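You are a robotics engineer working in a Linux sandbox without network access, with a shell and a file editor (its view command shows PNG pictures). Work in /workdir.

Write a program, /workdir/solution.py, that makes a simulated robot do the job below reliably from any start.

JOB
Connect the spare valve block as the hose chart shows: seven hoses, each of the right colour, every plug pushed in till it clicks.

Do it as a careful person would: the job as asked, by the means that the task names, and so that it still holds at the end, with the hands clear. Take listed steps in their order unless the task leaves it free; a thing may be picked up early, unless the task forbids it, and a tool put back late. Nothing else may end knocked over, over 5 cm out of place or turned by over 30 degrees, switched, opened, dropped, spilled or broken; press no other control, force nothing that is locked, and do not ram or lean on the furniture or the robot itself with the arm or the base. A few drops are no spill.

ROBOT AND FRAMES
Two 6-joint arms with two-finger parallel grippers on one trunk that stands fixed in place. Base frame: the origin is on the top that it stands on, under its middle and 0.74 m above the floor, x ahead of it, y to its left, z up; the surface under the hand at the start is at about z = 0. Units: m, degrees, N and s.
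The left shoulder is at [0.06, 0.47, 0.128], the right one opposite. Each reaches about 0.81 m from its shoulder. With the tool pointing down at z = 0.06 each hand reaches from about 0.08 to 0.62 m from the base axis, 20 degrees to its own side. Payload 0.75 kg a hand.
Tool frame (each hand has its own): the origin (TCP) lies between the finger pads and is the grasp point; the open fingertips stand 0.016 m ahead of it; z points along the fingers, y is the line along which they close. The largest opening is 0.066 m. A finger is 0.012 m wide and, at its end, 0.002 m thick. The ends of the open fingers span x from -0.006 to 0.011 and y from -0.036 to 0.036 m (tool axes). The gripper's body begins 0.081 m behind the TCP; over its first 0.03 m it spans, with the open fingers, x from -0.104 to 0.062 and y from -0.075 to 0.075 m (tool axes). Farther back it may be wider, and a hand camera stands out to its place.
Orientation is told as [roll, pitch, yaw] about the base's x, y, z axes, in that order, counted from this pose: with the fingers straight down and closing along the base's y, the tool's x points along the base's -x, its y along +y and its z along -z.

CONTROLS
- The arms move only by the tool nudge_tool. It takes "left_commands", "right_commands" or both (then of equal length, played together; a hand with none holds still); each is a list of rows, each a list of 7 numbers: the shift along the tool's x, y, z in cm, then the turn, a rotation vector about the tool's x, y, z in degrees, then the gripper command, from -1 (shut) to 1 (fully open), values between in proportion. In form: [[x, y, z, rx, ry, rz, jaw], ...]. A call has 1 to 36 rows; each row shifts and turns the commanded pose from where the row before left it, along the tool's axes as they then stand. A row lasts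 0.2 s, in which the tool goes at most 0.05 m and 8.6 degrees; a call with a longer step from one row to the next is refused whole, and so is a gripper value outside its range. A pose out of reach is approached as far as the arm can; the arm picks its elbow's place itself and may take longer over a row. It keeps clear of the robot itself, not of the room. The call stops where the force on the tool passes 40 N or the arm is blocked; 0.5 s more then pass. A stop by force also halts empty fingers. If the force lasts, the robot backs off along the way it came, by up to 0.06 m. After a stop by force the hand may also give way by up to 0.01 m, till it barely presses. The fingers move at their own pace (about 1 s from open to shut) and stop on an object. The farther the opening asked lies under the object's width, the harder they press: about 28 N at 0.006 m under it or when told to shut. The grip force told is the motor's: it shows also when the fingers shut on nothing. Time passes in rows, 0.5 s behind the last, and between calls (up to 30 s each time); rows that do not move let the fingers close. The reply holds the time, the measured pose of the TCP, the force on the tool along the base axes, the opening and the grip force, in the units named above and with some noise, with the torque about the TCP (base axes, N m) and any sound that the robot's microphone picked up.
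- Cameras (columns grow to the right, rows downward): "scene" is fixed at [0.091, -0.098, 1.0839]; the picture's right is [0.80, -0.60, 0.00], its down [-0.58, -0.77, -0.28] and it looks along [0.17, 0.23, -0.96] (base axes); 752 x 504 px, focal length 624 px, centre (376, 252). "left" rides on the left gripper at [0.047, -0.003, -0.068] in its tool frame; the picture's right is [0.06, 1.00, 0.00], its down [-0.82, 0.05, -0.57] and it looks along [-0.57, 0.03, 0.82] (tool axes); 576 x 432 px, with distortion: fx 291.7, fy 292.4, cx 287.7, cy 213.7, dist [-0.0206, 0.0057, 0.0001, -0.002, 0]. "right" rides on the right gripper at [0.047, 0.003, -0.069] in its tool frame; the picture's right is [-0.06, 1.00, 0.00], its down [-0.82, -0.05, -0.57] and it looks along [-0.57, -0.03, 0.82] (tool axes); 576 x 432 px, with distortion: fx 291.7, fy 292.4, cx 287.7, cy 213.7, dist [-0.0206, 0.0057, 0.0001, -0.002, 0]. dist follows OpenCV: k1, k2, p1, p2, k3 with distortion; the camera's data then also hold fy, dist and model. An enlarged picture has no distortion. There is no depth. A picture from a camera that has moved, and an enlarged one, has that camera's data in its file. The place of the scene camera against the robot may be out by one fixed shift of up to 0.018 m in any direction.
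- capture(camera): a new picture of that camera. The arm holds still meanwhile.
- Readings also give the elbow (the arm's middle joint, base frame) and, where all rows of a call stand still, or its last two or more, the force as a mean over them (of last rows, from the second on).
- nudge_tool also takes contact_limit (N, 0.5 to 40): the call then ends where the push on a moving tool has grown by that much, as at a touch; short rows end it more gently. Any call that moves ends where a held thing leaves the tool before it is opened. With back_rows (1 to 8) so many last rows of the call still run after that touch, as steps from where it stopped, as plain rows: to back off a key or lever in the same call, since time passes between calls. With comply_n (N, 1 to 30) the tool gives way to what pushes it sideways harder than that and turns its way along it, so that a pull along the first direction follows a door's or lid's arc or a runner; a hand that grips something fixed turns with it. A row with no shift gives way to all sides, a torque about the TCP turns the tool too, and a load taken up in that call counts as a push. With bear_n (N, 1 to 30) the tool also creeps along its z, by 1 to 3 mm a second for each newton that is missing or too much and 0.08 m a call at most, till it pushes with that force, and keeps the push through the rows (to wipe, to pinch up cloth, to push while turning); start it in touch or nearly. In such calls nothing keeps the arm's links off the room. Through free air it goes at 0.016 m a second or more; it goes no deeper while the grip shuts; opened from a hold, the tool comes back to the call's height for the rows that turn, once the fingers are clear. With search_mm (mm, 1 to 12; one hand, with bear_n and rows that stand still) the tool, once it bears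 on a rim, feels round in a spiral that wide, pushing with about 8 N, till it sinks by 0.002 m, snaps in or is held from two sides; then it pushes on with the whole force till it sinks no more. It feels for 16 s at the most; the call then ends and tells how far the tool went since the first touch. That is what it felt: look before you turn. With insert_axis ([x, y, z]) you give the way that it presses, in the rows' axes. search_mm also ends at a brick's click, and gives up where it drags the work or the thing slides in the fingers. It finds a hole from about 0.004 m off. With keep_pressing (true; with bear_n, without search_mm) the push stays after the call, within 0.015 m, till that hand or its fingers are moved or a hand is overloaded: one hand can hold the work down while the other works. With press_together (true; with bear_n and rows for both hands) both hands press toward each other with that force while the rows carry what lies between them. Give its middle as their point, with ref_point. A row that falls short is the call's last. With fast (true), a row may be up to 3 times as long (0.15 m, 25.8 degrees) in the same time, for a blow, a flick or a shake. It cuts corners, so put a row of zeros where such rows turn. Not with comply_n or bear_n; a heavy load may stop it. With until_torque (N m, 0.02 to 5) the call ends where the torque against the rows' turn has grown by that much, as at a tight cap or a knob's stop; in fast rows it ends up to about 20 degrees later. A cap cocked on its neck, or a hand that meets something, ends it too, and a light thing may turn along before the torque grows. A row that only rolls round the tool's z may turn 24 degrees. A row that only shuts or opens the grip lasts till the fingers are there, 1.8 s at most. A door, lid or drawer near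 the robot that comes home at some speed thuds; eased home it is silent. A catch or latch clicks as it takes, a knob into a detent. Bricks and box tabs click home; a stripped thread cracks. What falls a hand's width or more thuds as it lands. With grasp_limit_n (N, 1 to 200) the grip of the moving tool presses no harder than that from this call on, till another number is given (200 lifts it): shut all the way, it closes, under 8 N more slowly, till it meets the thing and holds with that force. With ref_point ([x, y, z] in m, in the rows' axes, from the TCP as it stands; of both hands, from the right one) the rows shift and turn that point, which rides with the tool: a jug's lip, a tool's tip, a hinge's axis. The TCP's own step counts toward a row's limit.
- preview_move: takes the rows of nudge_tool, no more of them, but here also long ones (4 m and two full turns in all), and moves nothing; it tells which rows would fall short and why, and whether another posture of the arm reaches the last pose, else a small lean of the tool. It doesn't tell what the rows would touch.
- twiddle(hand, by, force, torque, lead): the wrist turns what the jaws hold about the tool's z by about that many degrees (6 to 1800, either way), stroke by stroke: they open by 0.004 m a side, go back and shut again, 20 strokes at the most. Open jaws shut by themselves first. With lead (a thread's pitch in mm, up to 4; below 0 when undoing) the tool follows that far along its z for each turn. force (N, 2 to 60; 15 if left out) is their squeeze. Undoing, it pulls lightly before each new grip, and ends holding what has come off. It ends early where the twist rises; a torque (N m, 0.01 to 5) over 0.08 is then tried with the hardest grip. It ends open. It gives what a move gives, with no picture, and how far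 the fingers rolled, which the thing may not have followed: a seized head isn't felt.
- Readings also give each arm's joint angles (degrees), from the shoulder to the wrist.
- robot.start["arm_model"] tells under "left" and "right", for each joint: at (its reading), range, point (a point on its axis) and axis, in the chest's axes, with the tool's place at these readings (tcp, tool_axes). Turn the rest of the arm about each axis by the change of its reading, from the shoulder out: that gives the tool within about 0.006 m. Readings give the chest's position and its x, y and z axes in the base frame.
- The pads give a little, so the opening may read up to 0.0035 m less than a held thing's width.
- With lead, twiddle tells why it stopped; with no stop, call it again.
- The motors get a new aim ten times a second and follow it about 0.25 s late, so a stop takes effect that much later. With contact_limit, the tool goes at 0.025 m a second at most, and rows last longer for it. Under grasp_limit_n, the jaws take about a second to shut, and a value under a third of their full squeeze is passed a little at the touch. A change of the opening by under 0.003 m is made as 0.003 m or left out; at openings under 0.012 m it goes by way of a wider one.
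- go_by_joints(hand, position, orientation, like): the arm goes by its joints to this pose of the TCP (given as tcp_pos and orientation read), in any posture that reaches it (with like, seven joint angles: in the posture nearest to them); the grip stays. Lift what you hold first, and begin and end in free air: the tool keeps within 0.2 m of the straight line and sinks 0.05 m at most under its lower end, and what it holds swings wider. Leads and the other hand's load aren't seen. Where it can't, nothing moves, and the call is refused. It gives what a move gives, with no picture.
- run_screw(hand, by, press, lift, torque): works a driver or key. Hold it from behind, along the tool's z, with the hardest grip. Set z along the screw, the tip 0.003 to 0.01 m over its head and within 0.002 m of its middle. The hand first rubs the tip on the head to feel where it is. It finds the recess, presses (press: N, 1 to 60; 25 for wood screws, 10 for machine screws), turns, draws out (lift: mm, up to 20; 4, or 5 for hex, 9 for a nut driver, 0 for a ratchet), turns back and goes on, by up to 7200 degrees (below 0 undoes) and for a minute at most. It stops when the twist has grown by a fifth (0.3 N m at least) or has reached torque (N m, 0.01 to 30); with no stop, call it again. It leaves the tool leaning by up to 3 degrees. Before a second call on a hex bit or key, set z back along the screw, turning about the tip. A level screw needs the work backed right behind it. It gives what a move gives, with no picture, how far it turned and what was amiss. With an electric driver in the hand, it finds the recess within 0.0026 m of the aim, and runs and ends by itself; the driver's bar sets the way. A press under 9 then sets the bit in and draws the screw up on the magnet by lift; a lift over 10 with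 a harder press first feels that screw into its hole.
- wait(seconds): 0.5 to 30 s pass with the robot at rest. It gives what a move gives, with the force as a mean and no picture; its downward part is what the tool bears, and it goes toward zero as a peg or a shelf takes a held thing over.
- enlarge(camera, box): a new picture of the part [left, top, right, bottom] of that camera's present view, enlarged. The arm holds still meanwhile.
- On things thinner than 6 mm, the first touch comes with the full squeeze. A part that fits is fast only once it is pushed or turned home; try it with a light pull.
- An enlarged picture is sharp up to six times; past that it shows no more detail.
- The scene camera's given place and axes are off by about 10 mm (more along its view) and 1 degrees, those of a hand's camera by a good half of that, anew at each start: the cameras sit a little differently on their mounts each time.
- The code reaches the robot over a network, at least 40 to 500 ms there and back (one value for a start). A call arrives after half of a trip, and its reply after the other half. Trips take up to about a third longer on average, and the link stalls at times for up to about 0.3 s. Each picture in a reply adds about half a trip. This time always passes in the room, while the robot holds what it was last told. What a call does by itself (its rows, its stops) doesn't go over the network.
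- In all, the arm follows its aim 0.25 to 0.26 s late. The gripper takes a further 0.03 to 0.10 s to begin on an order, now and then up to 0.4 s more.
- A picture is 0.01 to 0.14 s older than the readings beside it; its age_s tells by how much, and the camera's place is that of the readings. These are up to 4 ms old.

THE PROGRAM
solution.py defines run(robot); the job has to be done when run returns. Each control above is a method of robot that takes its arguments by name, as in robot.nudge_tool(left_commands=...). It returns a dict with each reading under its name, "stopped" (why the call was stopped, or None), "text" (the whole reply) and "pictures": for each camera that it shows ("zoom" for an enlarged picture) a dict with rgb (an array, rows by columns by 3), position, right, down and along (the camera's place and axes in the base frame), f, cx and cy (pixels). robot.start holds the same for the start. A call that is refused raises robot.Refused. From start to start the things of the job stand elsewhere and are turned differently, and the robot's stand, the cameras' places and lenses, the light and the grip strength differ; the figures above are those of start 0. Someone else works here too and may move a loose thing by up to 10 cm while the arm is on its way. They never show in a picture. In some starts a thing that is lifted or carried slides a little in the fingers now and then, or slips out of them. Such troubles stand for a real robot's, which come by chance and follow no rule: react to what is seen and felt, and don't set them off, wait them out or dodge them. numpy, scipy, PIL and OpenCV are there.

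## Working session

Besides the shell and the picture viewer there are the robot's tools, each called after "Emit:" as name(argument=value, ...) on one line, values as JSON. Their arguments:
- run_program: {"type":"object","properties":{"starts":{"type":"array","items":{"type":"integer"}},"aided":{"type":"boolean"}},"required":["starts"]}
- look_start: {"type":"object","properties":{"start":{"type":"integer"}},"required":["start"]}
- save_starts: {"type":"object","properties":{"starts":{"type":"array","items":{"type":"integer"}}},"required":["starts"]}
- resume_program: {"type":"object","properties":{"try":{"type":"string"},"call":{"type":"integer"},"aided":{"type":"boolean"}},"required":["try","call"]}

Start 0 reads:
time_s: 0.0
left_tcp_pos: [0.2985, 0.1921, 0.2706]
left_orientation: [0.5, 0.3, -0.1]
left_force: [-0.2, -0.1, 0.6]
left_ft_torque: [0.02, 0.04, 0.03]
left_finger_gap: 0.066
left_grip_force: 0.1
left_joint angles: [49.4, 2.3, 0.0, 79.1, 0.0, 99.2, 49.3]
left_elbow: [0.1069, 0.416, 0.425]
right_tcp_pos: [0.2875, -0.0378, 0.2693]
right_orientation: [-0.6, 0.4, 0.1]
right_force: [-0.2, 0.3, 0.0]
right_ft_torque: [0.07, 0.01, 0.0]
right_finger_gap: 0.066
right_grip_force: 0.1
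right_joint angles: [62.2, 34.7, 0.0, 30.0, 0.1, 116.1, 62.1]
right_elbow: [0.163, -0.276, 0.341]
chest position: [0.0001, 0.0, 0.128]
chest axes: [[1.0, 0.0, 0.0], [0.0, 1.0, 0.0], [0.0, 0.0, 1.0]]
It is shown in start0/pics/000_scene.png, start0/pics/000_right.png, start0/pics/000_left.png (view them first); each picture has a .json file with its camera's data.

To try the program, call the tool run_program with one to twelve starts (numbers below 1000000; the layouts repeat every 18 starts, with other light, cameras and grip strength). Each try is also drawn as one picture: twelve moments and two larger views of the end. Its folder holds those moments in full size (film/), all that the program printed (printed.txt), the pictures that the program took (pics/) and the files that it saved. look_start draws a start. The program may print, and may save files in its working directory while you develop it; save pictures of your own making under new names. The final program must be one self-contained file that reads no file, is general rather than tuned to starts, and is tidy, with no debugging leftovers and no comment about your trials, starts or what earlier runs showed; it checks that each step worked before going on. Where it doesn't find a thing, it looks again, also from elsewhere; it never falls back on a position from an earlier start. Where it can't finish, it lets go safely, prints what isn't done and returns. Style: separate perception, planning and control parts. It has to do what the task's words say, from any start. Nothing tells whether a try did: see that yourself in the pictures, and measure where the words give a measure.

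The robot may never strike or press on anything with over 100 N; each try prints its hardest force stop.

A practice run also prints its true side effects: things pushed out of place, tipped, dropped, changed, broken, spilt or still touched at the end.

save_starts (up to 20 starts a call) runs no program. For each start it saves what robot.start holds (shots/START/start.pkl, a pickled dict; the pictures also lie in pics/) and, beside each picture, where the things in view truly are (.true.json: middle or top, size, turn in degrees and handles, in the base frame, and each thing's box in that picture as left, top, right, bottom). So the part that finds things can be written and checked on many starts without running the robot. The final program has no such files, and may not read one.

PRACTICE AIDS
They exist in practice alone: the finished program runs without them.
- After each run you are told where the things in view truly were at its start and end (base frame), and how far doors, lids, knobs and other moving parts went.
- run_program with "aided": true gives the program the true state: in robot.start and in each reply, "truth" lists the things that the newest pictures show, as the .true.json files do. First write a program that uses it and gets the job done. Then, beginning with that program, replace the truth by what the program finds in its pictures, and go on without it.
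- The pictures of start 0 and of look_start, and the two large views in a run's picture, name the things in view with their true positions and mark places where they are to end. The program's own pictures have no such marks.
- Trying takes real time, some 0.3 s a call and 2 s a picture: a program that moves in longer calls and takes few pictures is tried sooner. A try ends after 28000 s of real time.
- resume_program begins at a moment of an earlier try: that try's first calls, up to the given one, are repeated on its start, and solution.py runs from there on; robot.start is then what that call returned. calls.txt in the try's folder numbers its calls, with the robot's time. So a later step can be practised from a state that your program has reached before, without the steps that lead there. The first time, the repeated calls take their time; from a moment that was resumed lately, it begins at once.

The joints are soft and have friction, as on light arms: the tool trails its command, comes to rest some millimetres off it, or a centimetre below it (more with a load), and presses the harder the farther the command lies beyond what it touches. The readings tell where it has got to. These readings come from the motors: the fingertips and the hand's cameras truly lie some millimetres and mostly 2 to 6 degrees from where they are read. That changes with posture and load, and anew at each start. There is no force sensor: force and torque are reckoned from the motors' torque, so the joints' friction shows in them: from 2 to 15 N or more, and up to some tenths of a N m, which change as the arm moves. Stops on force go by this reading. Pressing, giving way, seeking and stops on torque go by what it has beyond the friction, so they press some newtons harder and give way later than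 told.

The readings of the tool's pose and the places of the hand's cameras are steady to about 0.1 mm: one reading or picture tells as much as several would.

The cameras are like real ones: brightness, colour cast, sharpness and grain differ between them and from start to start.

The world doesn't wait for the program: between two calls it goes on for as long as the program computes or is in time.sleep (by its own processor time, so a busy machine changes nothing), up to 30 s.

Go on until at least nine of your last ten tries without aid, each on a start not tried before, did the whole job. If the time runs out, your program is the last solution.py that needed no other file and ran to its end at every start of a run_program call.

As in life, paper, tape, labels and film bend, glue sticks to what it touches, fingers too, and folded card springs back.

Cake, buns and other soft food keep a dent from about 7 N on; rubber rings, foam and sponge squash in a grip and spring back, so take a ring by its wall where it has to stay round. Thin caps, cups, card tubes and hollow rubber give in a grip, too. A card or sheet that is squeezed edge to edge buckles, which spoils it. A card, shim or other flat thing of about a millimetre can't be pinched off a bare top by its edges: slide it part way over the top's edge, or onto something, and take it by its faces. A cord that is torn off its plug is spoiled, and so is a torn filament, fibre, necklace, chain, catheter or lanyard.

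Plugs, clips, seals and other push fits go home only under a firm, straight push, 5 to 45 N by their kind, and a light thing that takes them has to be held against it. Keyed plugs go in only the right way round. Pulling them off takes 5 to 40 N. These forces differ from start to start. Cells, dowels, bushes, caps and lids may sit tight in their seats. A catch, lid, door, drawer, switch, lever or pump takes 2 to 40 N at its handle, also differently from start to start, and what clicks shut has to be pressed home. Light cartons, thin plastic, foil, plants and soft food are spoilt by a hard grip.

```bash
cd /workdir; ls -laR . | head -50; cat start0/pics/*.json; nproc; free -g; python3 -c "import cv2, scipy, numpy; print(cv2.__version__, scipy.__version__, numpy.__version__)"; pip list 2>/dev/null
```

```text
.:
total 16
drwxr-xr-x  4 agent agent 4096 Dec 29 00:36 .
drwxr-xr-x 22 root  root  4096 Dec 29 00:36 ..
drwxr-xr-x  2 agent agent 4096 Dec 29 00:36 pics
drwxr-xr-x  3 agent agent 4096 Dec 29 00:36 start0

./pics:
total 8
drwxr-xr-x 2 agent agent 4096 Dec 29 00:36 .
drwxr-xr-x 4 agent agent 4096 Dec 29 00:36 ..

./start0:
total 12
drwxr-xr-x 3 agent agent 4096 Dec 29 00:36 .
drwxr-xr-x 4 agent agent 4096 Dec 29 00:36 ..
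drwxr-xr-x 2 agent agent 4096 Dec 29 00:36 pics

./start0/pics:
total 1292
drwxr-xr-x 2 agent agent   4096 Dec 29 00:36 .
drwxr-xr-x 3 agent agent   4096 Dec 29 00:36 ..
-rw-r--r-- 1 agent agent    276 Jan  1  1970 000_left.json
-rw-r--r-- 1 agent agent 375670 Jan  1  1970 000_left.png
-rw-r--r-- 1 agent agent    276 Jan  1  1970 000_right.json
-rw-r--r-- 1 agent agent 365054 Jan  1  1970 000_right.png
-rw-r--r-- 1 agent agent    197 Jan  1  1970 000_scene.json
-rw-r--r-- 1 agent agent 556969 Jan  1  1970 000_scene.png
{"position": [0.2523, 0.1902, 0.3384], "right": [-0.0603, 0.9981, 0.0094], "down": [0.8207, 0.0443, 0.5696], "along": [0.5682, 0.0421, -0.8218], "f": 291.7, "cx": 287.7, "cy": 213.7, "fy": 292.4, "dist": [-0.0206, 0.0057, 0.0001, -0.002, 0], "model": "radial", "age_s": 0.049}{"position": [0.2417, -0.0353, 0.3377], "right": [0.0566, 0.9984, -0.0115], "down": [0.8218, -0.04, 0.5684], "along": [0.567, -0.0415, -0.8227], "f": 291.7, "cx": 287.7, "cy": 213.7, "fy": 292.4, "dist": [-0.0206, 0.0057, 0.0001, -0.002, 0], "model": "radial", "age_s": 0.042}{"position": [0.091, -0.098, 1.0839], "right": [0.7999, -0.6001, 0.0], "down": [-0.5757, -0.7675, -0.2821], "along": [0.1693, 0.2256, -0.9594], "f": 624.3, "cx": 376.0, "cy": 252.0, "age_s": 0.103}2
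               total        used        free      shared  buff/cache   available
Mem:               3           0           3           0           0           3
Swap:              0           0           0
4.12.0 1.16.1 2.3.5
```

View /workdir/start0/pics/000_scene.png

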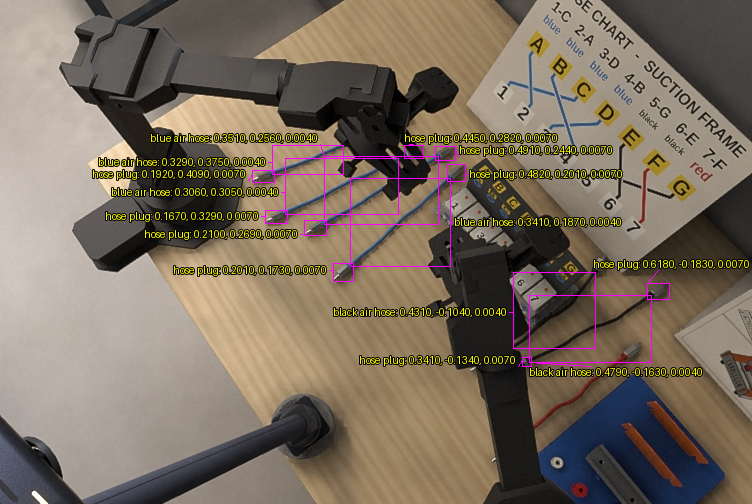

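View /workdir/start0/pics/000_right.png

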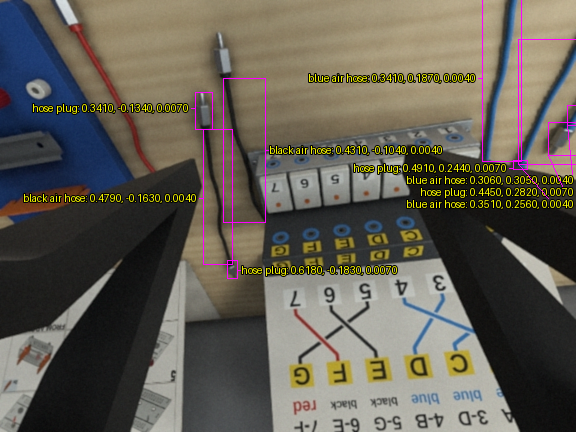

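View /workdir/start0/pics/000_left.png

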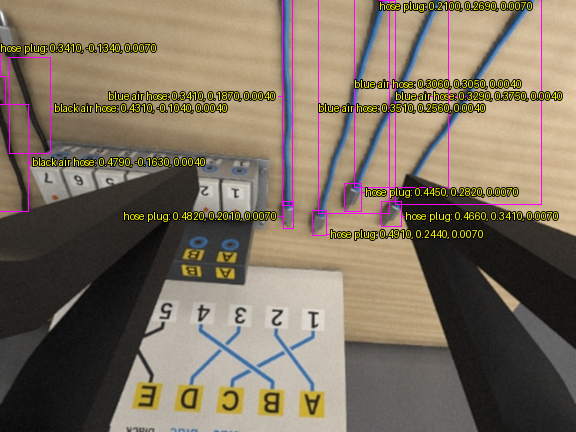

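Emit:
save_starts(starts=[0,1,2,3,4,5,6,7,8,9,10,11,12,13,14,15,16,17])

```text
shots/0: start.pkl, pics/000_scene.true.json, pics/000_right.true.json, pics/000_left.true.json
shots/1: start.pkl, pics/000_scene.true.json, pics/000_right.true.json, pics/000_left.true.json
shots/2: start.pkl, pics/000_scene.true.json, pics/000_right.true.json, pics/000_left.true.json
shots/3: start.pkl, pics/000_scene.true.json, pics/000_right.true.json, pics/000_left.true.json
shots/4: start.pkl, pics/000_scene.true.json, pics/000_right.true.json, pics/000_left.true.json
shots/5: start.pkl, pics/000_scene.true.json, pics/000_right.true.json, pics/000_left.true.json
shots/6: start.pkl, pics/000_scene.true.json, pics/000_right.true.json, pics/000_left.true.json
shots/7: start.pkl, pics/000_scene.true.json, pics/000_right.true.json, pics/000_left.true.json
shots/8: start.pkl, pics/000_scene.true.json, pics/000_right.true.json, pics/000_left.true.json
shots/9: start.pkl, pics/000_scene.true.json, pics/000_right.true.json, pics/000_left.true.json
shots/10: start.pkl, pics/000_scene.true.json, pics/000_right.true.json, pics/000_left.true.json
shots/11: start.pkl, pics/000_scene.true.json, pics/000_right.true.json, pics/000_left.true.json
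shots/12: start.pkl, pics/000_scene.true.json, pics/000_right.true.json, pics/000_left.true.json
shots/13: start.pkl, pics/000_scene.true.json, pics/000_right.true.json, pics/000_left.true.json
shots/14: start.pkl, pics/000_scene.true.json, pics/000_right.true.json, pics/000_left.true.json
shots/15: start.pkl, pics/000_scene.true.json, pics/000_right.true.json, pics/000_left.true.json
shots/16: start.pkl, pics/000_scene.true.json, pics/000_right.true.json, pics/000_left.true.json
shots/17: start.pkl, pics/000_scene.true.json, pics/000_right.true.json, pics/000_left.true.json
```

Emit:
look_start(start=1)

```text
time_s: 0.0
left_tcp_pos: [0.3099, 0.1717, 0.2704]
left_orientation: [0.5, 0.4, 0.0]
left_force: [-1.0, -0.7, -0.9]
left_ft_torque: [0.01, -0.09, 0.05]
left_finger_gap: 0.0661
left_grip_force: 0.1
left_joint angles: [50.0, 7.1, 0.0, 72.9, 0.0, 100.7, 49.9]
left_elbow: [0.122, 0.3961, 0.4179]
right_tcp_pos: [0.3283, -0.1324, 0.2701]
right_orientation: [-0.5, 0.4, 0.1]
right_force: [0.1, -0.1, 1.1]
right_ft_torque: [-0.07, 0.02, 0.0]
right_finger_gap: 0.0661
right_grip_force: 0.1
right_joint angles: [51.5, 16.4, 0.0, 60.0, 0.1, 104.3, 51.3]
right_elbow: [0.148, -0.3591, 0.3989]
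chest position: [0.0002, -0.0001, 0.128]
chest axes: [[1.0, 0.0004, 0.0], [-0.0004, 1.0, 0.0], [0.0, 0.0, 1.0]]
pictures: runs/002_start1/pics/000_scene.png, runs/002_start1/pics/000_right.png, runs/002_start1/pics/000_left.png
```

```bash
cd /workdir; ls shots/0 shots/0/pics; cat shots/0/pics/000_scene.true.json; echo; cat shots/0/pics/000_right.true.json; echo; python3 -c "
import pickle
d=pickle.load(open('shots/0/start.pkl','rb'))
for k,v in d.items():
    if k=='pictures':
        for c,p in v.items(): print(c,{a:(b if a!='rgb' else b.shape) for a,b in p.items()})
    else: print(k,v)
"
```

```text
shots/0:
pics
start.pkl

shots/0/pics:
000_left.json
000_left.png
000_left.true.json
000_right.json
000_right.png
000_right.true.json
000_scene.json
000_scene.png
000_scene.true.json
{"time_s": 0.0, "things": [{"name": "blue air hose", "centre": [0.329, 0.375, 0.004], "corners": [[0.21, 0.405, 0.007], [0.448, 0.346, 0.007], [0.448, 0.346, 0.007], [0.21, 0.405, 0.007]], "top_z": 0.007, "box": [272, 145, 343, 174]}, {"name": "hose plug", "centre": [0.192, 0.409, 0.007], "size": [0.016, 0.014, 0.04], "yaw": -104.0, "tilt": 90, "foot_top_z": [0.0, 0.014], "box": [252, 170, 274, 182]}, {"name": "hose plug", "centre": [0.466, 0.341, 0.007], "size": [0.016, 0.014, 0.04], "yaw": -104.0, "tilt": 90, "foot_top_z": [0.0, 0.014]}, {"name": "blue air hose", "centre": [0.306, 0.305, 0.004], "corners": [[0.185, 0.326, 0.007], [0.427, 0.285, 0.007], [0.427, 0.285, 0.007], [0.185, 0.326, 0.007]], "top_z": 0.007, "box": [285, 158, 398, 214]}, {"name": "hose plug", "centre": [0.167, 0.329, 0.007], "size": [0.016, 0.014, 0.04], "yaw": -100.0, "tilt": 90, "foot_top_z": [0.0, 0.014], "box": [265, 210, 287, 223]}, {"name": "hose plug", "centre": [0.445, 0.282, 0.007], "size": [0.016, 0.014, 0.04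], "yaw": -100.0, "tilt": 90, "foot_top_z": [0.0, 0.014], "box": [404, 145, 423, 158]}, {"name": "blue air hose", "centre": [0.351, 0.256, 0.004], "corners": [[0.228, 0.267, 0.007], [0.473, 0.245, 0.007], [0.473, 0.245, 0.007], [0.228, 0.267, 0.007]], "top_z": 0.007, "box": [324, 156, 438, 224]}, {"name": "hose plug", "centre": [0.21, 0.269, 0.007], "size": [0.016, 0.014, 0.04], "yaw": -95.0, "tilt": 90, "foot_top_z": [0.0, 0.014], "box": [304, 220, 326, 235]}, {"name": "hose plug", "centre": [0.491, 0.244, 0.007], "size": [0.016, 0.014, 0.04], "yaw": -95.0, "tilt": 90, "foot_top_z": [0.0, 0.014], "box": [435, 146, 455, 160]}, {"name": "blue air hose", "centre": [0.341, 0.187, 0.004], "corners": [[0.219, 0.175, 0.007], [0.219, 0.175, 0.007], [0.464, 0.199, 0.007], [0.464, 0.199, 0.007]], "top_z": 0.007, "box": [350, 178, 450, 266]}, {"name": "hose plug", "centre": [0.201, 0.173, 0.007], "size": [0.016, 0.014, 0.04], "yaw": -84.0, "tilt": 90, "foot_top_z": [0.0, 0.014], "box": [333, 263, 353, 281]}, {"name": "hose plug", "centre": [0.482, 0.201, 0.007], "size": [0.016, 0.014, 0.04], "yaw": -84.0, "tilt": 90, "foot_top_z": [0.0, 0.014], "box": [447, 164, 465, 181]}, {"name": "black air hose", "centre": [0.479, -0.163, 0.004], "corners": [[0.358, -0.138, 0.007], [0.6, -0.181, 0.007], [0.6, -0.181, 0.007], [0.358, -0.138, 0.007]], "top_z": 0.007, "box": [529, 295, 651, 362]}, {"name": "hose plug", "centre": [0.341, -0.134, 0.007], "size": [0.016, 0.014, 0.04], "yaw": -103.0, "tilt": 90, "foot_top_z": [0.0, 0.014], "box": [522, 357, 531, 366]}, {"name": "hose plug", "centre": [0.618, -0.183, 0.007], "size": [0.016, 0.014, 0.04], "yaw": -95.0, "tilt": 90, "foot_top_z": [0.0, 0.014], "box": [647, 283, 669, 299]}, {"name": "black air hose", "centre": [0.431, -0.104, 0.004], "corners":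 [[0.309, -0.099, 0.007], [0.309, -0.099, 0.007], [0.552, -0.092, 0.007], [0.552, -0.092, 0.007]], "top_z": 0.007, "box": [513, 272, 595, 348]}]}
{"time_s": 0.0, "things": [{"name": "blue air hose", "centre": [0.329, 0.375, 0.004], "corners": [[0.21, 0.405, 0.007], [0.448, 0.346, 0.007], [0.448, 0.346, 0.007], [0.21, 0.405, 0.007]], "top_z": 0.007}, {"name": "hose plug", "centre": [0.192, 0.409, 0.007], "size": [0.016, 0.014, 0.04], "yaw": -104.0, "tilt": 90, "foot_top_z": [0.0, 0.014]}, {"name": "hose plug", "centre": [0.466, 0.341, 0.007], "size": [0.016, 0.014, 0.04], "yaw": -104.0, "tilt": 90, "foot_top_z": [0.0, 0.014]}, {"name": "blue air hose", "centre": [0.306, 0.305, 0.004], "corners": [[0.185, 0.326, 0.007], [0.427, 0.285, 0.007], [0.427, 0.285, 0.007], [0.185, 0.326, 0.007]], "top_z": 0.007, "box": [567, 105, 578, 125]}, {"name": "hose plug", "centre": [0.167, 0.329, 0.007], "size": [0.016, 0.014, 0.04], "yaw": -100.0, "tilt": 90, "foot_top_z": [0.0, 0.014]}, {"name": "hose plug", "centre": [0.445, 0.282, 0.007], "size": [0.016, 0.014, 0.04], "yaw": -100.0, "tilt": 90, "foot_top_z": [0.0, 0.014], "box": [548, 122, 577, 155]}, {"name": "blue air hose", "centre": [0.351, 0.256, 0.004], "corners": [[0.228, 0.267, 0.007], [0.473, 0.245, 0.007], [0.473, 0.245, 0.007], [0.228, 0.267, 0.007]], "top_z": 0.007, "box": [518, 39, 578, 164]}, {"name": "hose plug", "centre": [0.21, 0.269, 0.007], "size": [0.016, 0.014, 0.04], "yaw": -95.0, "tilt": 90, "foot_top_z": [0.0, 0.014]}, {"name": "hose plug", "centre": [0.491, 0.244, 0.007], "size": [0.016, 0.014, 0.04], "yaw": -95.0, "tilt": 90, "foot_top_z": [0.0, 0.014], "box": [513, 160, 527, 169]}, {"name": "blue air hose", "centre": [0.341, 0.187, 0.004], "corners": [[0.219, 0.175, 0.007], [0.219, 0.175, 0.007], [0.464, 0.199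, 0.007], [0.464, 0.199, 0.007]], "top_z": 0.007, "box": [482, -7, 521, 161]}, {"name": "hose plug", "centre": [0.201, 0.173, 0.007], "size": [0.016, 0.014, 0.04], "yaw": -84.0, "tilt": 90, "foot_top_z": [0.0, 0.014]}, {"name": "hose plug", "centre": [0.482, 0.201, 0.007], "size": [0.016, 0.014, 0.04], "yaw": -84.0, "tilt": 90, "foot_top_z": [0.0, 0.014]}, {"name": "black air hose", "centre": [0.479, -0.163, 0.004], "corners": [[0.358, -0.138, 0.007], [0.6, -0.181, 0.007], [0.6, -0.181, 0.007], [0.358, -0.138, 0.007]], "top_z": 0.007, "box": [203, 129, 232, 264]}, {"name": "hose plug", "centre": [0.341, -0.134, 0.007], "size": [0.016, 0.014, 0.04], "yaw": -103.0, "tilt": 90, "foot_top_z": [0.0, 0.014], "box": [195, 92, 212, 129]}, {"name": "hose plug", "centre": [0.618, -0.183, 0.007], "size": [0.016, 0.014, 0.04], "yaw": -95.0, "tilt": 90, "foot_top_z": [0.0, 0.014], "box": [227, 260, 237, 278]}, {"name": "black air hose", "centre": [0.431, -0.104, 0.004], "corners": [[0.309, -0.099, 0.007], [0.309, -0.099, 0.007], [0.552, -0.092, 0.007], [0.552, -0.092, 0.007]], "top_z": 0.007, "box": [223, 78, 265, 222]}]}
stopped None
text time_s: 0.0
left_tcp_pos: [0.2985, 0.1921, 0.2706]
left_orientation: [0.5, 0.3, -0.1]
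left_force: [-0.2, -0.1, 0.6]
left_ft_torque: [0.02, 0.04, 0.03]
left_finger_gap: 0.066
left_grip_force: 0.1
left_joint angles: [49.4, 2.3, 0.0, 79.1, 0.0, 99.2, 49.3]
left_elbow: [0.1069, 0.416, 0.425]
right_tcp_pos: [0.2875, -0.0378, 0.2693]
right_orientation: [-0.6, 0.4, 0.1]
right_force: [-0.2, 0.3, 0.0]
right_ft_torque: [0.07, 0.01, 0.0]
right_finger_gap: 0.066
right_grip_force: 0.1
right_joint angles: [62.2, 34.7, 0.0, 30.0, 0.1, 116.1, 62.1]
right_elbow: [0.163, -0.276, 0.341]
chest position: [0.0001, 0.0, 0.128]
chest axes: [[1.0, 0.0, 0.0], [0.0, 1.0, 0.0], [0.0, 0.0, 1.0]]
time_s 0.0
left_tcp_pos [0.2985, 0.1921, 0.2706]
left_orientation [0.5, 0.3, -0.1]
left_force [-0.2, -0.1, 0.6]
left_ft_torque [0.02, 0.04, 0.03]
left_finger_gap 0.066
left_grip_force 0.1
left_joint angles [49.4, 2.3, 0.0, 79.1, 0.0, 99.2, 49.3]
left_elbow [0.1069, 0.416, 0.425]
right_tcp_pos [0.2875, -0.0378, 0.2693]
right_orientation [-0.6, 0.4, 0.1]
right_force [-0.2, 0.3, 0.0]
right_ft_torque [0.07, 0.01, 0.0]
right_finger_gap 0.066
right_grip_force 0.1
right_joint angles [62.2, 34.7, 0.0, 30.0, 0.1, 116.1, 62.1]
right_elbow [0.163, -0.276, 0.341]
chest position [0.0001, 0.0, 0.128]
chest axes [[1.0, 0.0, 0.0], [0.0, 1.0, 0.0], [0.0, 0.0, 1.0]]
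scene {'position': array([ 0.091 , -0.098 ,  1.0839]), 'right': array([ 0.7999, -0.6001,  0.    ]), 'down': array([-0.5757, -0.7675, -0.2821]), 'along': array([ 0.1693,  0.2256, -0.9594]), 'f': 624.3, 'cx': 376.0, 'cy': 252.0, 'age_s': 0.103, 'rgb': (504, 752, 3)}
right {'position': array([ 0.2417, -0.0353,  0.3377]), 'right': array([ 0.0566,  0.9984, -0.0115]), 'down': array([ 0.8218, -0.04  ,  0.5684]), 'along': array([ 0.567 , -0.0415, -0.8227]), 'f': 291.7, 'cx': 287.7, 'cy': 213.7, 'fy': 292.4, 'dist': array([-0.0206,  0.0057,  0.0001, -0.002 ,  0.    ]), 'model': 'radial', 'age_s': 0.042, 'rgb': (432, 576, 3)}
left {'position': array([0.2523, 0.1902, 0.3384]), 'right': array([-0.0603,  0.9981,  0.0094]), 'down': array([0.8207, 0.0443, 0.5696]), 'along': array([ 0.5682,  0.0421, -0.8218]), 'f': 291.7, 'cx': 287.7, 'cy': 213.7, 'fy': 292.4, 'dist': array([-0.0206,  0.0057,  0.0001, -0.002 ,  0.    ]), 'model': 'radial', 'age_s': 0.049, 'rgb': (432, 576, 3)}
arm_model {'left': {'at': [49.4, 2.33, 0.0, 79.06, -0.03, 99.25, 49.29], 'range': [[-175.0, 175.0], [-104.0, 70.0], [0.0, 0.0], [2.0, 178.0], [-175.0, 175.0], [-105.0, 126.0], [-175.0, 175.0]], 'point': [[0.06, 0.47, -0.048], [0.06, 0.47, 0.0], [0.06, 0.47, 0.0], [0.1067, 0.4156, 0.2974], [0.2353, 0.2654, 0.3273], [0.2997, 0.1903, 0.3423], [0.299, 0.1913, 0.2376]], 'axis': [[0.0, 0.0, -1.0], [0.7593, 0.6507, 0.0], [0.0, 0.0, 0.0], [0.7593, 0.6507, 0.0], [-0.6434, 0.7507, -0.1498], [0.7592, 0.6508, 0.0006], [0.0068, -0.0088, 0.9999]], 'slides': [False, False, False, False, False, False, False], 'tcp': [0.2984, 0.1921, 0.1426], 'tool_axes': [[-1.0, 0.0011, 0.006], [0.0012, 1.0, 0.0088], [-0.006, 0.0088, -0.9999]]}, 'right': {'at': [62.2, 34.71, 0.0, 29.98, 0.14, 116.09, 62.11], 'range': [[-175.0, 175.0], [-104.0, 70.0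], [0.0, 0.0], [2.0, 178.0], [-175.0, 175.0], [-105.0, 126.0], [-175.0, 175.0]], 'point': [[0.06, -0.47, -0.048], [0.06, -0.47, 0.0], [0.06, -0.47, 0.0], [0.1625, -0.2756, 0.2127], [0.2468, -0.1157, 0.2982], [0.289, -0.0357, 0.341], [0.2881, -0.0368, 0.2363]], 'axis': [[0.0, 0.0, 1.0], [-0.8846, 0.4664, 0.0], [0.0, 0.0, 0.0], [-0.8846, 0.4664, 0.0], [0.4217, 0.7997, 0.4275], [-0.885, 0.4655, 0.0022], [-0.0083, -0.0111, -0.9999]], 'slides': [False, False, False, False, False, False, False], 'tcp': [0.2874, -0.0379, 0.1413], 'tool_axes': [[-1.0, -0.0018, 0.0075], [-0.0018, 0.9999, -0.011], [-0.0075, -0.0111, -0.9999]]}}
```

```bash
cd /workdir; mkdir -p v; python3 -c "
import cv2, numpy as np
for k in range(3):
    ims=[cv2.imread(f'shots/{i}/pics/000_scene.png') for i in range(6*k,6*k+6)]
    for i,im in enumerate(ims): cv2.putText(im,str(6*k+i),(10,30),0,1,(0,255,0),2)
    cv2.imwrite(f'v/m{k}.png',np.vstack([np.hstack(ims[0:2]),np.hstack(ims[2:4]),np.hstack(ims[4:6])]))
"
```

```text
(no output)
```

View /workdir/v/m0.png

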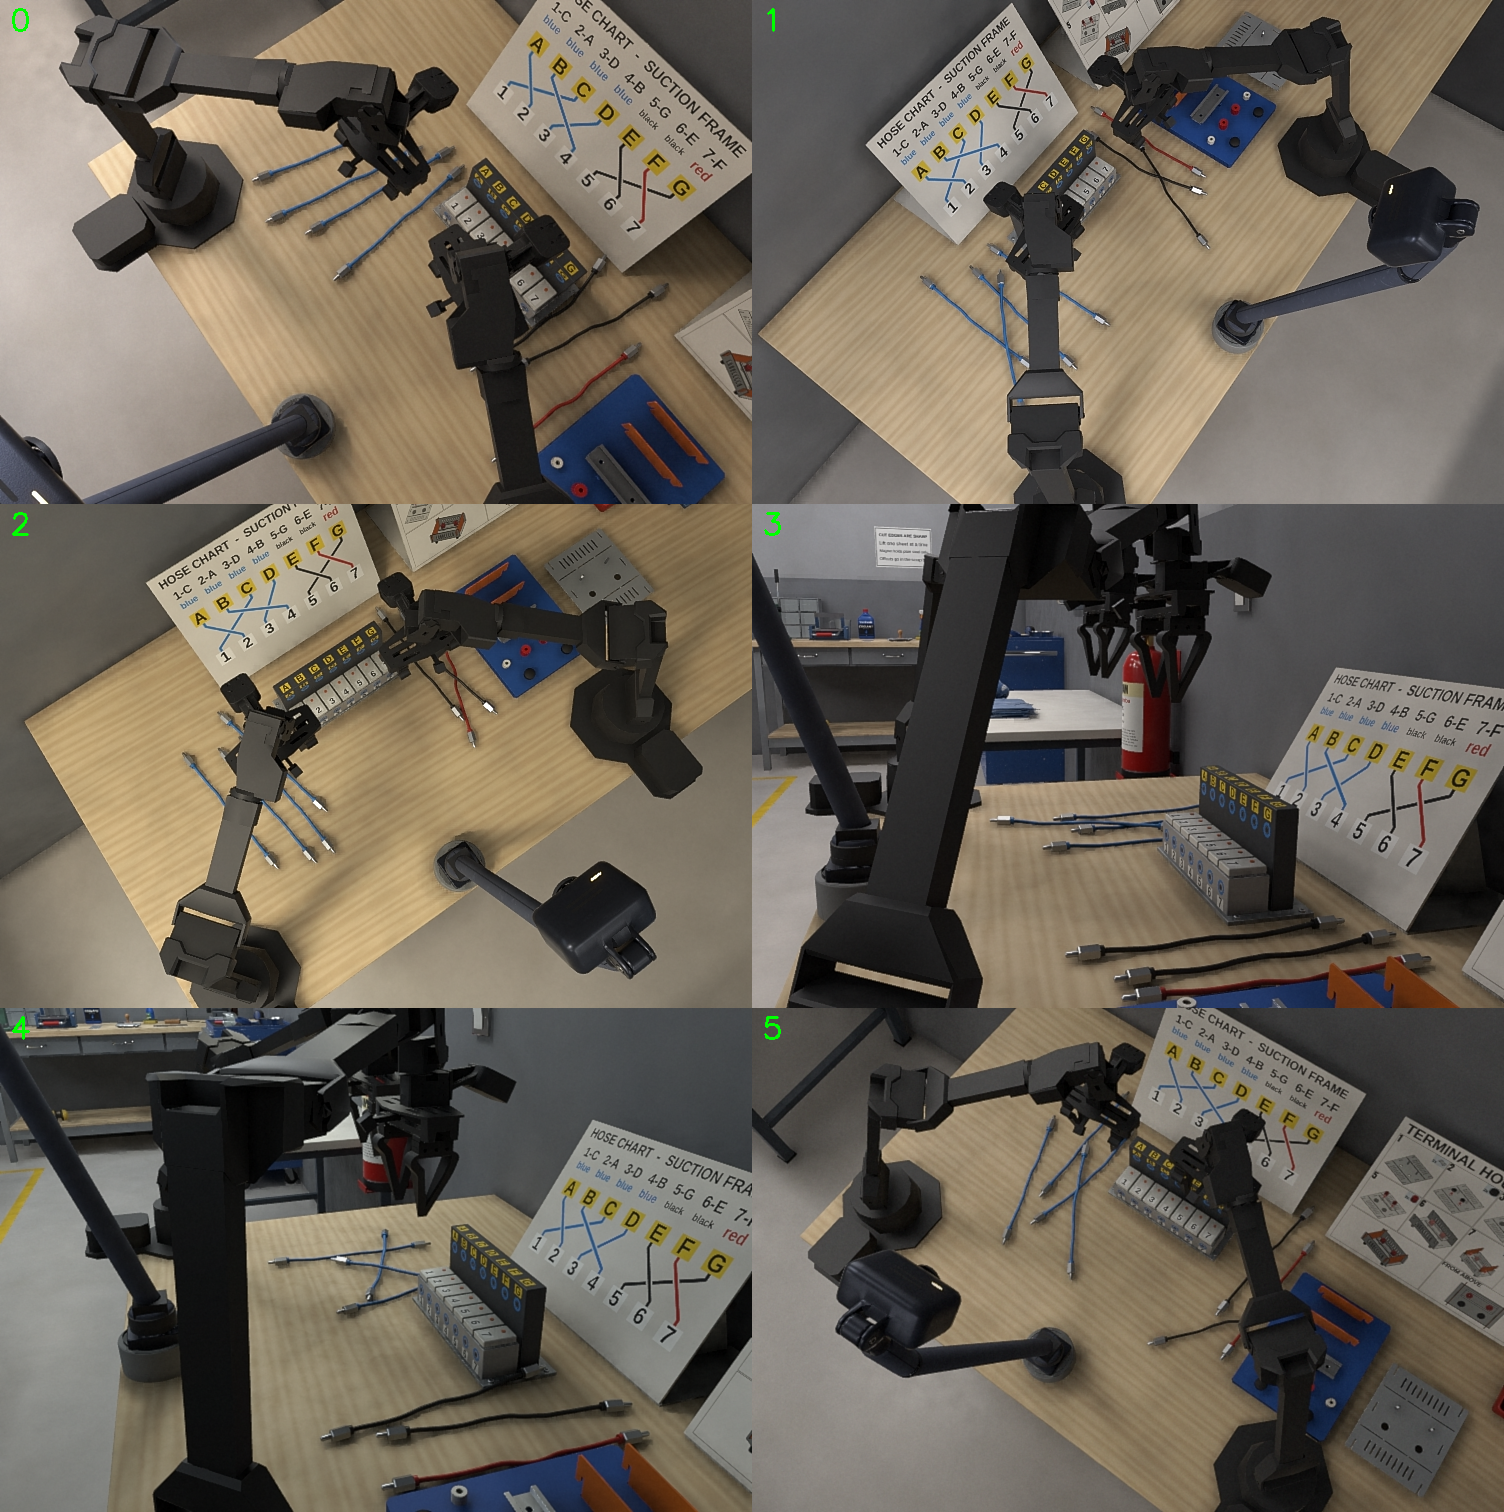

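View /workdir/v/m1.png

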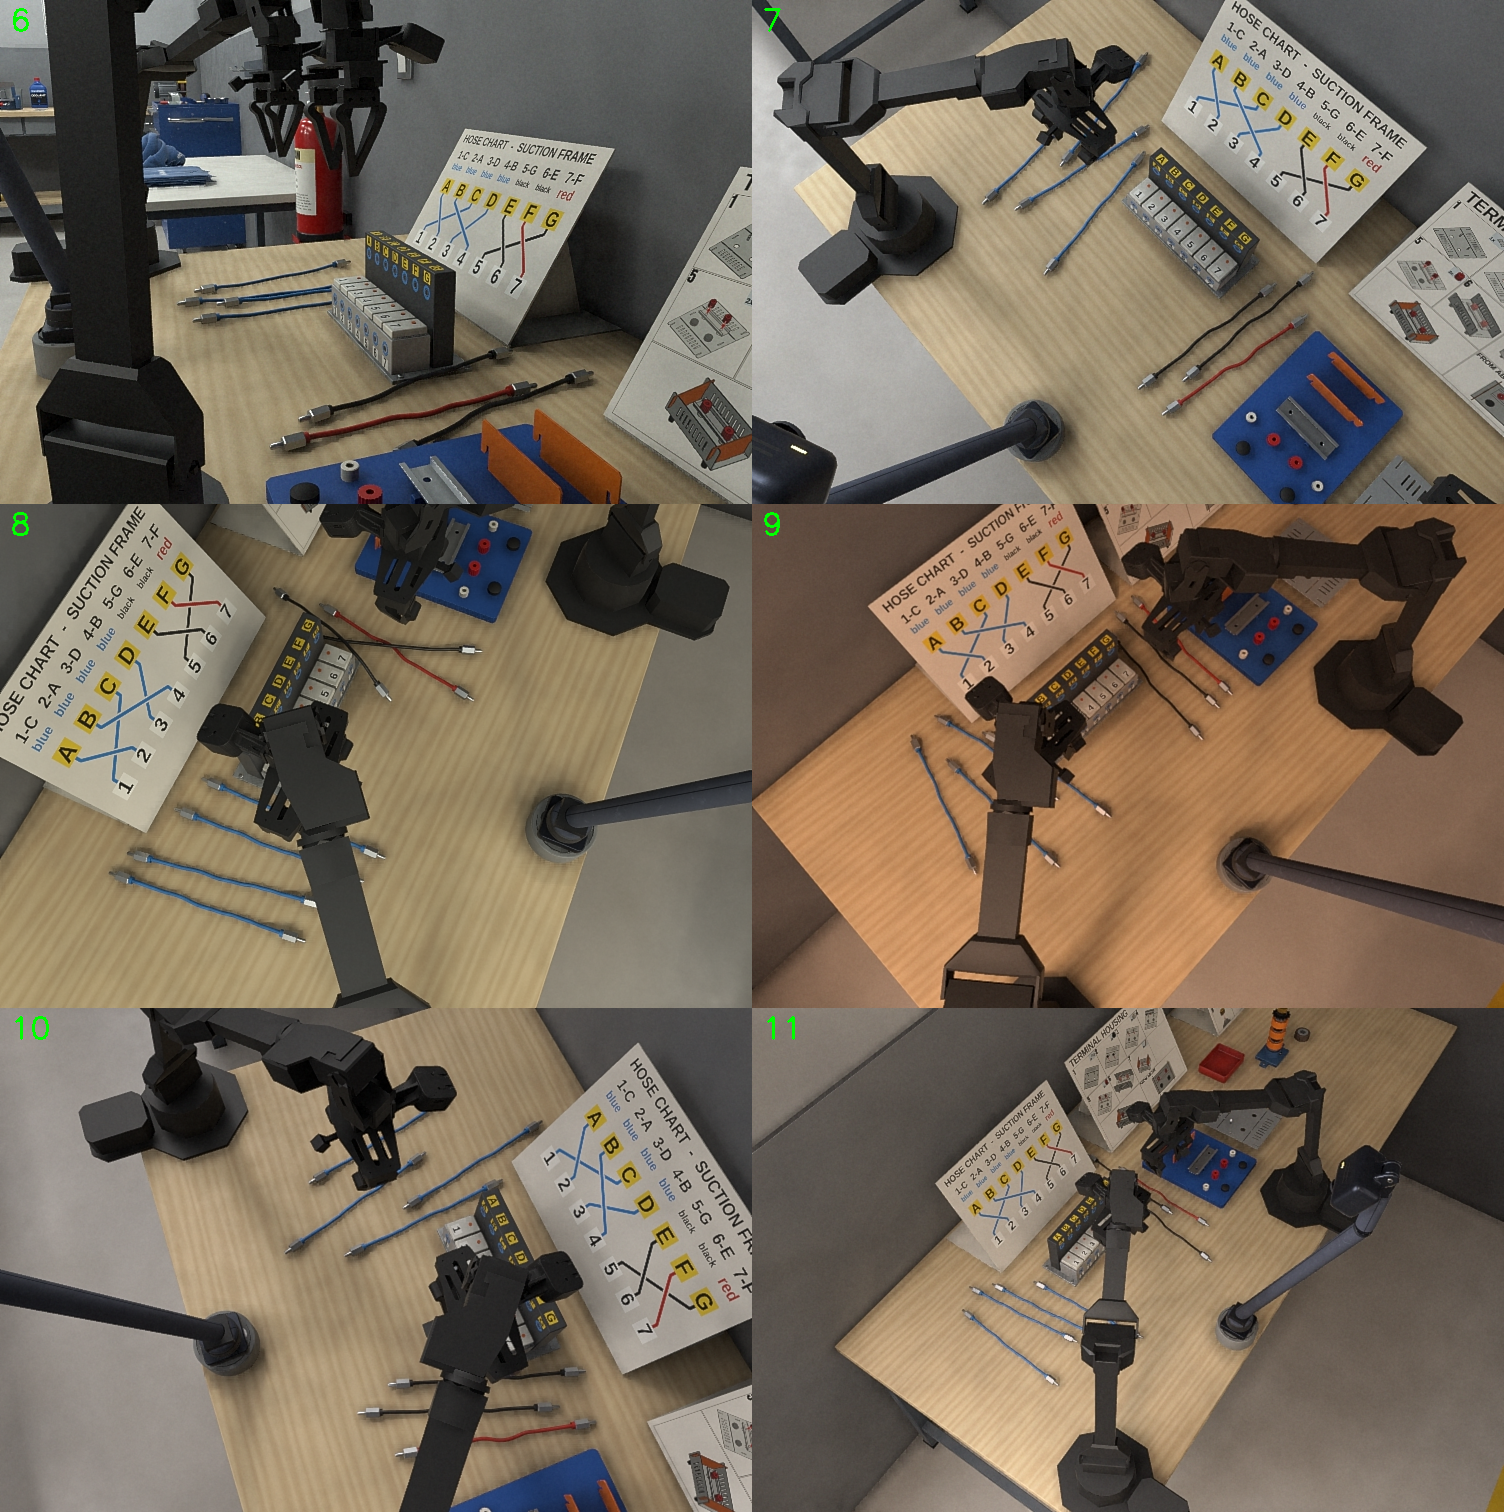

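View /workdir/v/m2.png

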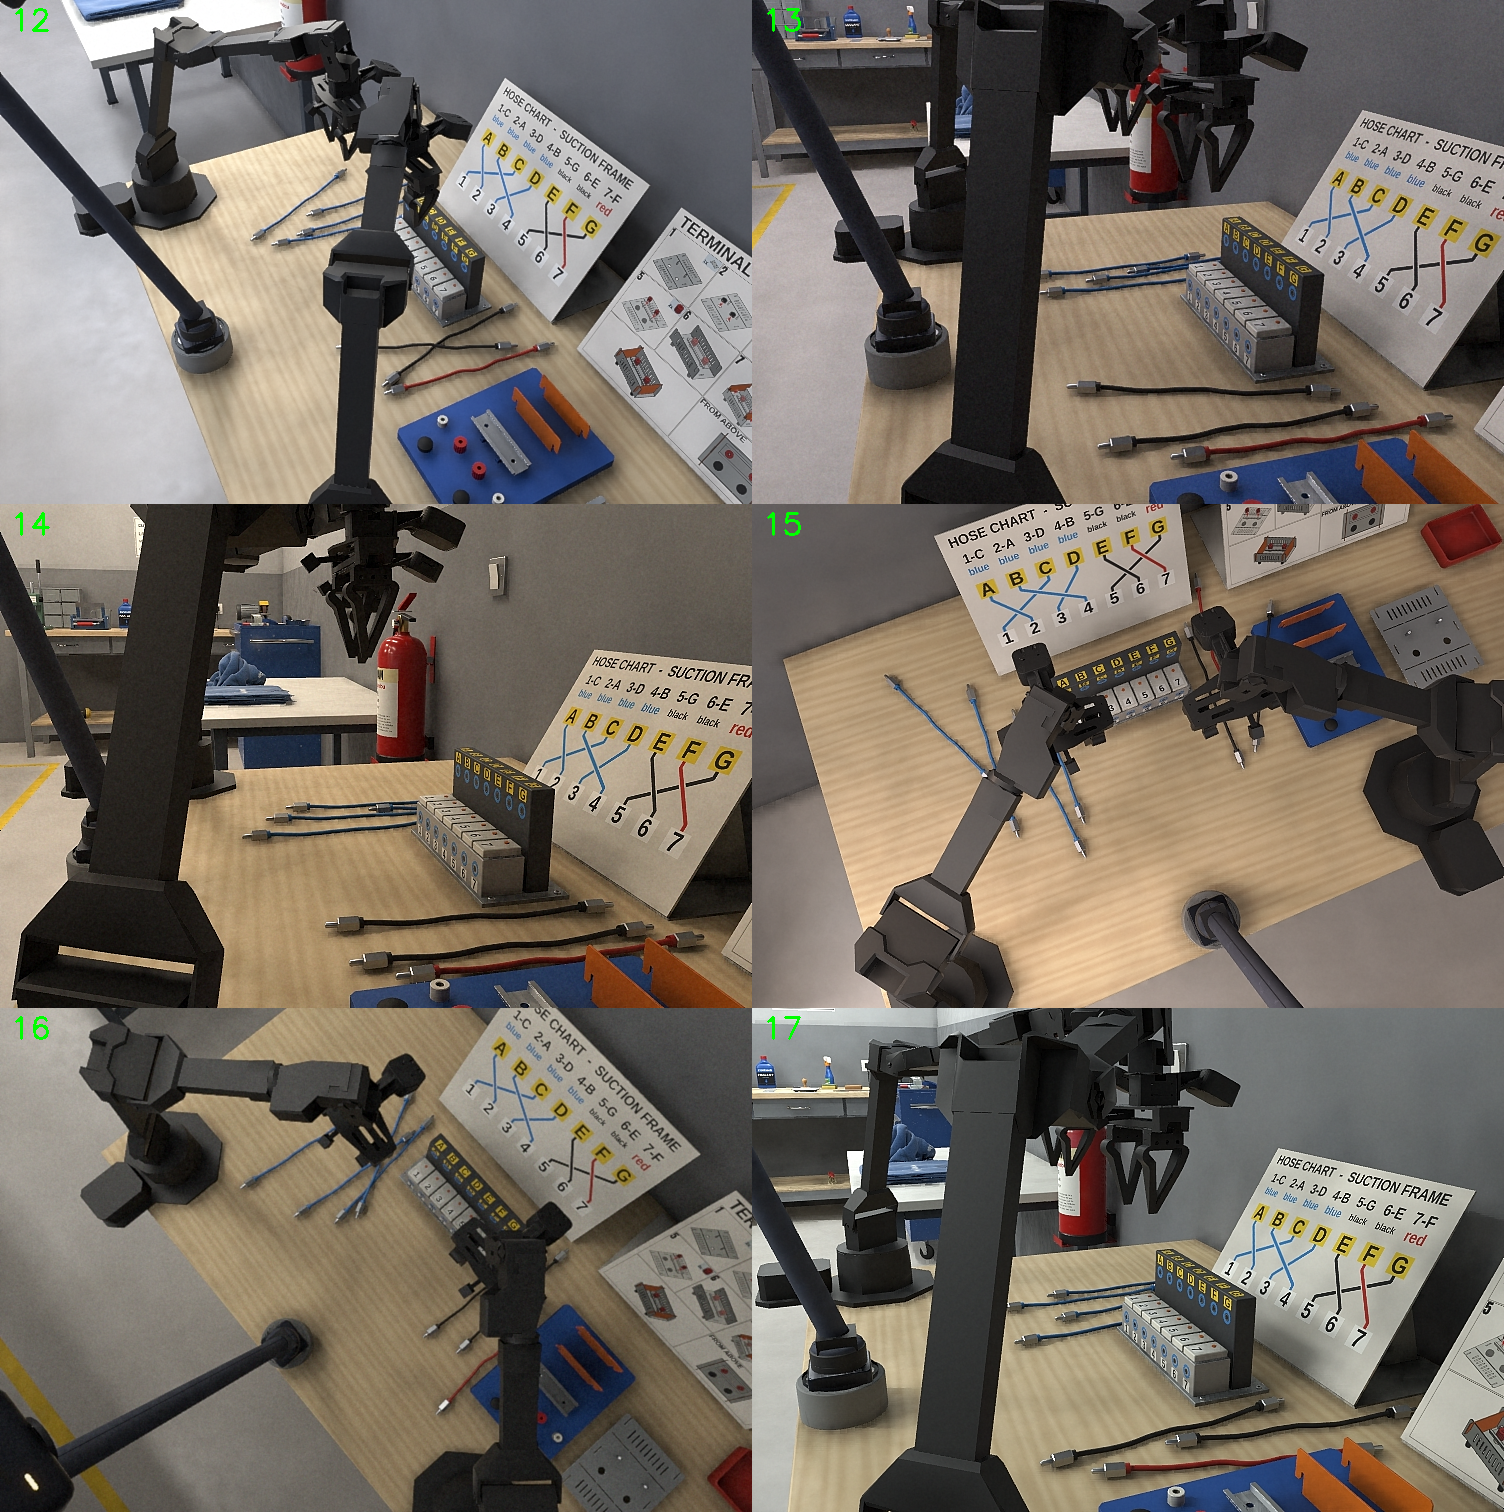

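```bash
cd /workdir; python3 -c "
import json,glob
names=set()
for i in range(18):
    seen={}
    for c in ['scene','left','right']:
        d=json.load(open(f'shots/{i}/pics/000_{c}.true.json'))
        for k in d:
            if k not in('time_s','things'): print(k)
        for t in d['things']:
            seen[(t['name'],tuple(t.get('centre',t.get('top',[]))))]=t
    print('---',i, json.load(open(f'shots/{i}/pics/000_scene.json'))['position'])
    s=''
    for (n,c),t in seen.items():
        names.add(n)
        if n=='hose plug': s+=f' {list(c)}y{t[\"yaw\"]:.0f}t{t[\"tilt\"]}'
        elif 'hose' in n: s+='\n'+n[:5]
        else: s+='\n'+str(t)
    if i<6: print(s)
print(names)
"
```

```text
--- 0 [0.091, -0.098, 1.0839]

blue  [0.192, 0.409, 0.007]y-104t90 [0.466, 0.341, 0.007]y-104t90
blue  [0.167, 0.329, 0.007]y-100t90 [0.445, 0.282, 0.007]y-100t90
blue  [0.21, 0.269, 0.007]y-95t90 [0.491, 0.244, 0.007]y-95t90
blue  [0.201, 0.173, 0.007]y-84t90 [0.482, 0.201, 0.007]y-84t90
black [0.341, -0.134, 0.007]y-103t90 [0.618, -0.183, 0.007]y-95t90
black
--- 1 [-0.0698, 0.4558, 1.3666]

blue  [0.248, 0.384, 0.007]y-127t90 [0.46, 0.199, 0.007]y-140t87
blue  [0.297, 0.306, 0.007]y-89t90 [0.578, 0.297, 0.007]y-93t90
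blue  [0.23, 0.255, 0.007]y-97t90 [0.51, 0.219, 0.007]y-97t90
blue  [0.232, 0.147, 0.007]y-88t90 [0.514, 0.156, 0.007]y-88t90
black [0.24, -0.219, 0.007]y-77t90 [0.519, -0.195, 0.007]y-94t90
black
--- 2 [0.0084, 0.1631, 1.3832]

blue  [0.223, 0.303, 0.007]y-84t90 [0.503, 0.335, 0.007]y-84t90
blue  [0.188, 0.233, 0.007]y-83t90 [0.468, 0.266, 0.007]y-83t90
blue  [0.184, 0.191, 0.007]y-85t90 [0.464, 0.217, 0.007]y-83t90
blue  [0.263, 0.159, 0.007]y-77t90 [0.538, 0.224, 0.007]y-76t90
black [0.26, -0.19, 0.007]y-89t90 [0.542, -0.187, 0.007]y-89t90
black
--- 3 [0.0976, -0.8402, 0.3488]

blue  [0.292, 0.294, 0.007]y-84t90 [0.572, 0.325, 0.007]y-84t90
blue  [0.188, 0.302, 0.007]y-106t90 [0.45, 0.2, 0.008]y-118t85
blue  [0.31, 0.224, 0.007]y-79t90 [0.589, 0.266, 0.007]y-84t90
blue  [0.254, 0.149, 0.007]y-87t90 [0.536, 0.162, 0.007]y-87t90
black [0.23, -0.187, 0.007]y-88t90 [0.512, -0.179, 0.007]y-88t90
black
--- 4 [0.0605, -0.8255, 0.5123]

blue  [0.214, 0.282, 0.007]y-92t90 [0.496, 0.275, 0.007]y-93t90
blue  [0.337, 0.096, 0.007]y-25t90 [0.447, 0.355, 0.007]y-17t87
blue  [0.288, 0.058, 0.007]y-75t90 [0.552, 0.156, 0.007]y-64t90
blue  [0.325, 0.248, 0.007]y47t90 [0.533, 0.058, 0.007]y48t91
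black [0.197, -0.236, 0.007]y-82t90 [0.476, -0.196, 0.014]y-83t92
black
--- 5 [-0.1468, -0.2978, 1.3575]

blue  [0.147, 0.23, 0.007]y-71t90 [0.415, 0.319, 0.007]y-72t90
blue  [0.278, 0.23, 0.007]y-90t90 [0.56, 0.228, 0.007]y-91t90
blue  [0.165, 0.075, 0.007]y-55t90 [0.407, 0.219, 0.007]y-65t86
blue  [0.216, 0.201, 0.007]y-105t90 [0.495, 0.165, 0.007]y-89t90
black [0.277, -0.218, 0.007]y-94t90 [0.557, -0.25, 0.007]y-99t90
black
--- 6 [0.0769, -0.8754, 0.3728]
--- 7 [0.0565, -0.1549, 1.1491]
--- 8 [0.1716, 0.3158, 1.0249]
--- 9 [0.0718, 0.2161, 1.0091]
--- 10 [0.1463, -0.3008, 1.0336]
--- 11 [-0.1978, 0.8038, 1.5403]
--- 12 [-0.0928, -0.8309, 0.9456]
--- 13 [0.0598, -0.8198, 0.4478]
--- 14 [0.1076, -0.8201, 0.3358]
--- 15 [0.0963, 0.1194, 1.1164]
--- 16 [0.1577, -0.0852, 1.0656]
--- 17 [0.0389, -0.8218, 0.4197]
{'hose plug', 'black air hose', 'blue air hose'}
```

```bash
cd /workdir; mkdir -p dev; cat > dev/base0.py <<'EOF'
import numpy as np, cv2, os, sys, pickle, time
from scipy.spatial.transform import Rotation as Rot
R0=np.diag([-1.,1.,-1.])
def rot(rpy): return Rot.from_euler('xyz',rpy,degrees=True).as_matrix()@R0
def rpy(R): return Rot.from_matrix(R@R0).as_euler('xyz',degrees=True)
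def rows_between(p0,Ra,p1,Rb,jaw,step=0.03,astep=7.,n=None):
    rv=Rot.from_matrix(Ra.T@Rb).as_rotvec()
    if n is None: n=max(1,int(np.ceil(np.linalg.norm(p1-p0)/step)),int(np.ceil(np.degrees(np.linalg.norm(rv))/astep)))
    rows=[];R=Ra
    for i in range(n):
        rows.append([*(R.T@(p1-p0)/n*100),*np.degrees(rv/n),jaw])
        R=R@Rot.from_rotvec(rv/n).as_matrix()
    return [[float(v) for v in r] for r in rows]
class H:
    def __init__(s,robot,name):
        s.r=robot;s.n=name;s.upd(robot.start);s.jaw=1
    def upd(s,o):
        s.o=o;s.p=np.array(o[s.n+'_tcp_pos']);s.R=rot(o[s.n+'_orientation'])
    def show(s,tag=''):
        o=s.o;n=s.n
        print(tag,n,o['time_s'],o[n+'_tcp_pos'],o[n+'_orientation'],'F',o[n+'_force'],'gap',o[n+'_finger_gap'],o[n+'_grip_force'],'q',o[n+'_joint angles'],o['stopped'],list(o.get('pictures',{})))
    def rows(s,rows,**k):
        o=s.r.nudge_tool(**{s.n+'_commands':rows},**k);s.upd(o);return o
    def go(s,p,e,jaw=None,step=0.03,**k):
        if jaw is not None: s.jaw=jaw
        R=rot(e) if np.ndim(e)==1 else e
        o=s.rows(rows_between(s.p,s.R,np.array(p),R,s.jaw,step),**k);s.show(f'go {np.round(p,4)} {np.round(rpy(R),1)}');return o
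EOF
cat dev/base0.py > solution.py; cat >> solution.py <<'EOF'
def run(robot):
    print(os.getcwd(), os.listdir('.'), os.path.exists('/workdir/dev'), sys.version)
    print([m for m in dir(robot) if not m.startswith('_')])
    L=H(robot,'left');R=H(robot,'right')
    o=L.go([0.25,0.35,0.27],[0,0,0]); print(o['text'])
    o=R.go([0.33,0.0,0.08],[0,-30,0])
    for i in range(3):
        R.rows([[0,0,0,0,0,0,1]]*2);R.show('still')
    o=robot.capture(camera='right'); print(o['text'], o.keys())
    o=robot.enlarge(camera='right',box=[188,100,388,250]); print(o['text'], {k:v for k,v in o['pictures']['zoom'].items() if k!='rgb'}, o['pictures']['zoom']['rgb'].shape)
    o=robot.capture(camera='scene')
    R.go([0.33,0.0,0.08],[0,-30,0])
    R.go([0.33,0.0,0.08],[0,-30,0])
    L.go([0.20,0.173,0.04],[0,-20,0])
    o=robot.capture(camera='left')
    o=robot.enlarge(camera='left',box=[188,60,388,260])
    o=robot.enlarge(camera='scene',box=[320,250,370,290])
    o=robot.enlarge(camera='scene',box=[420,140,620,340])
EOF
```

```text
(no output)
```

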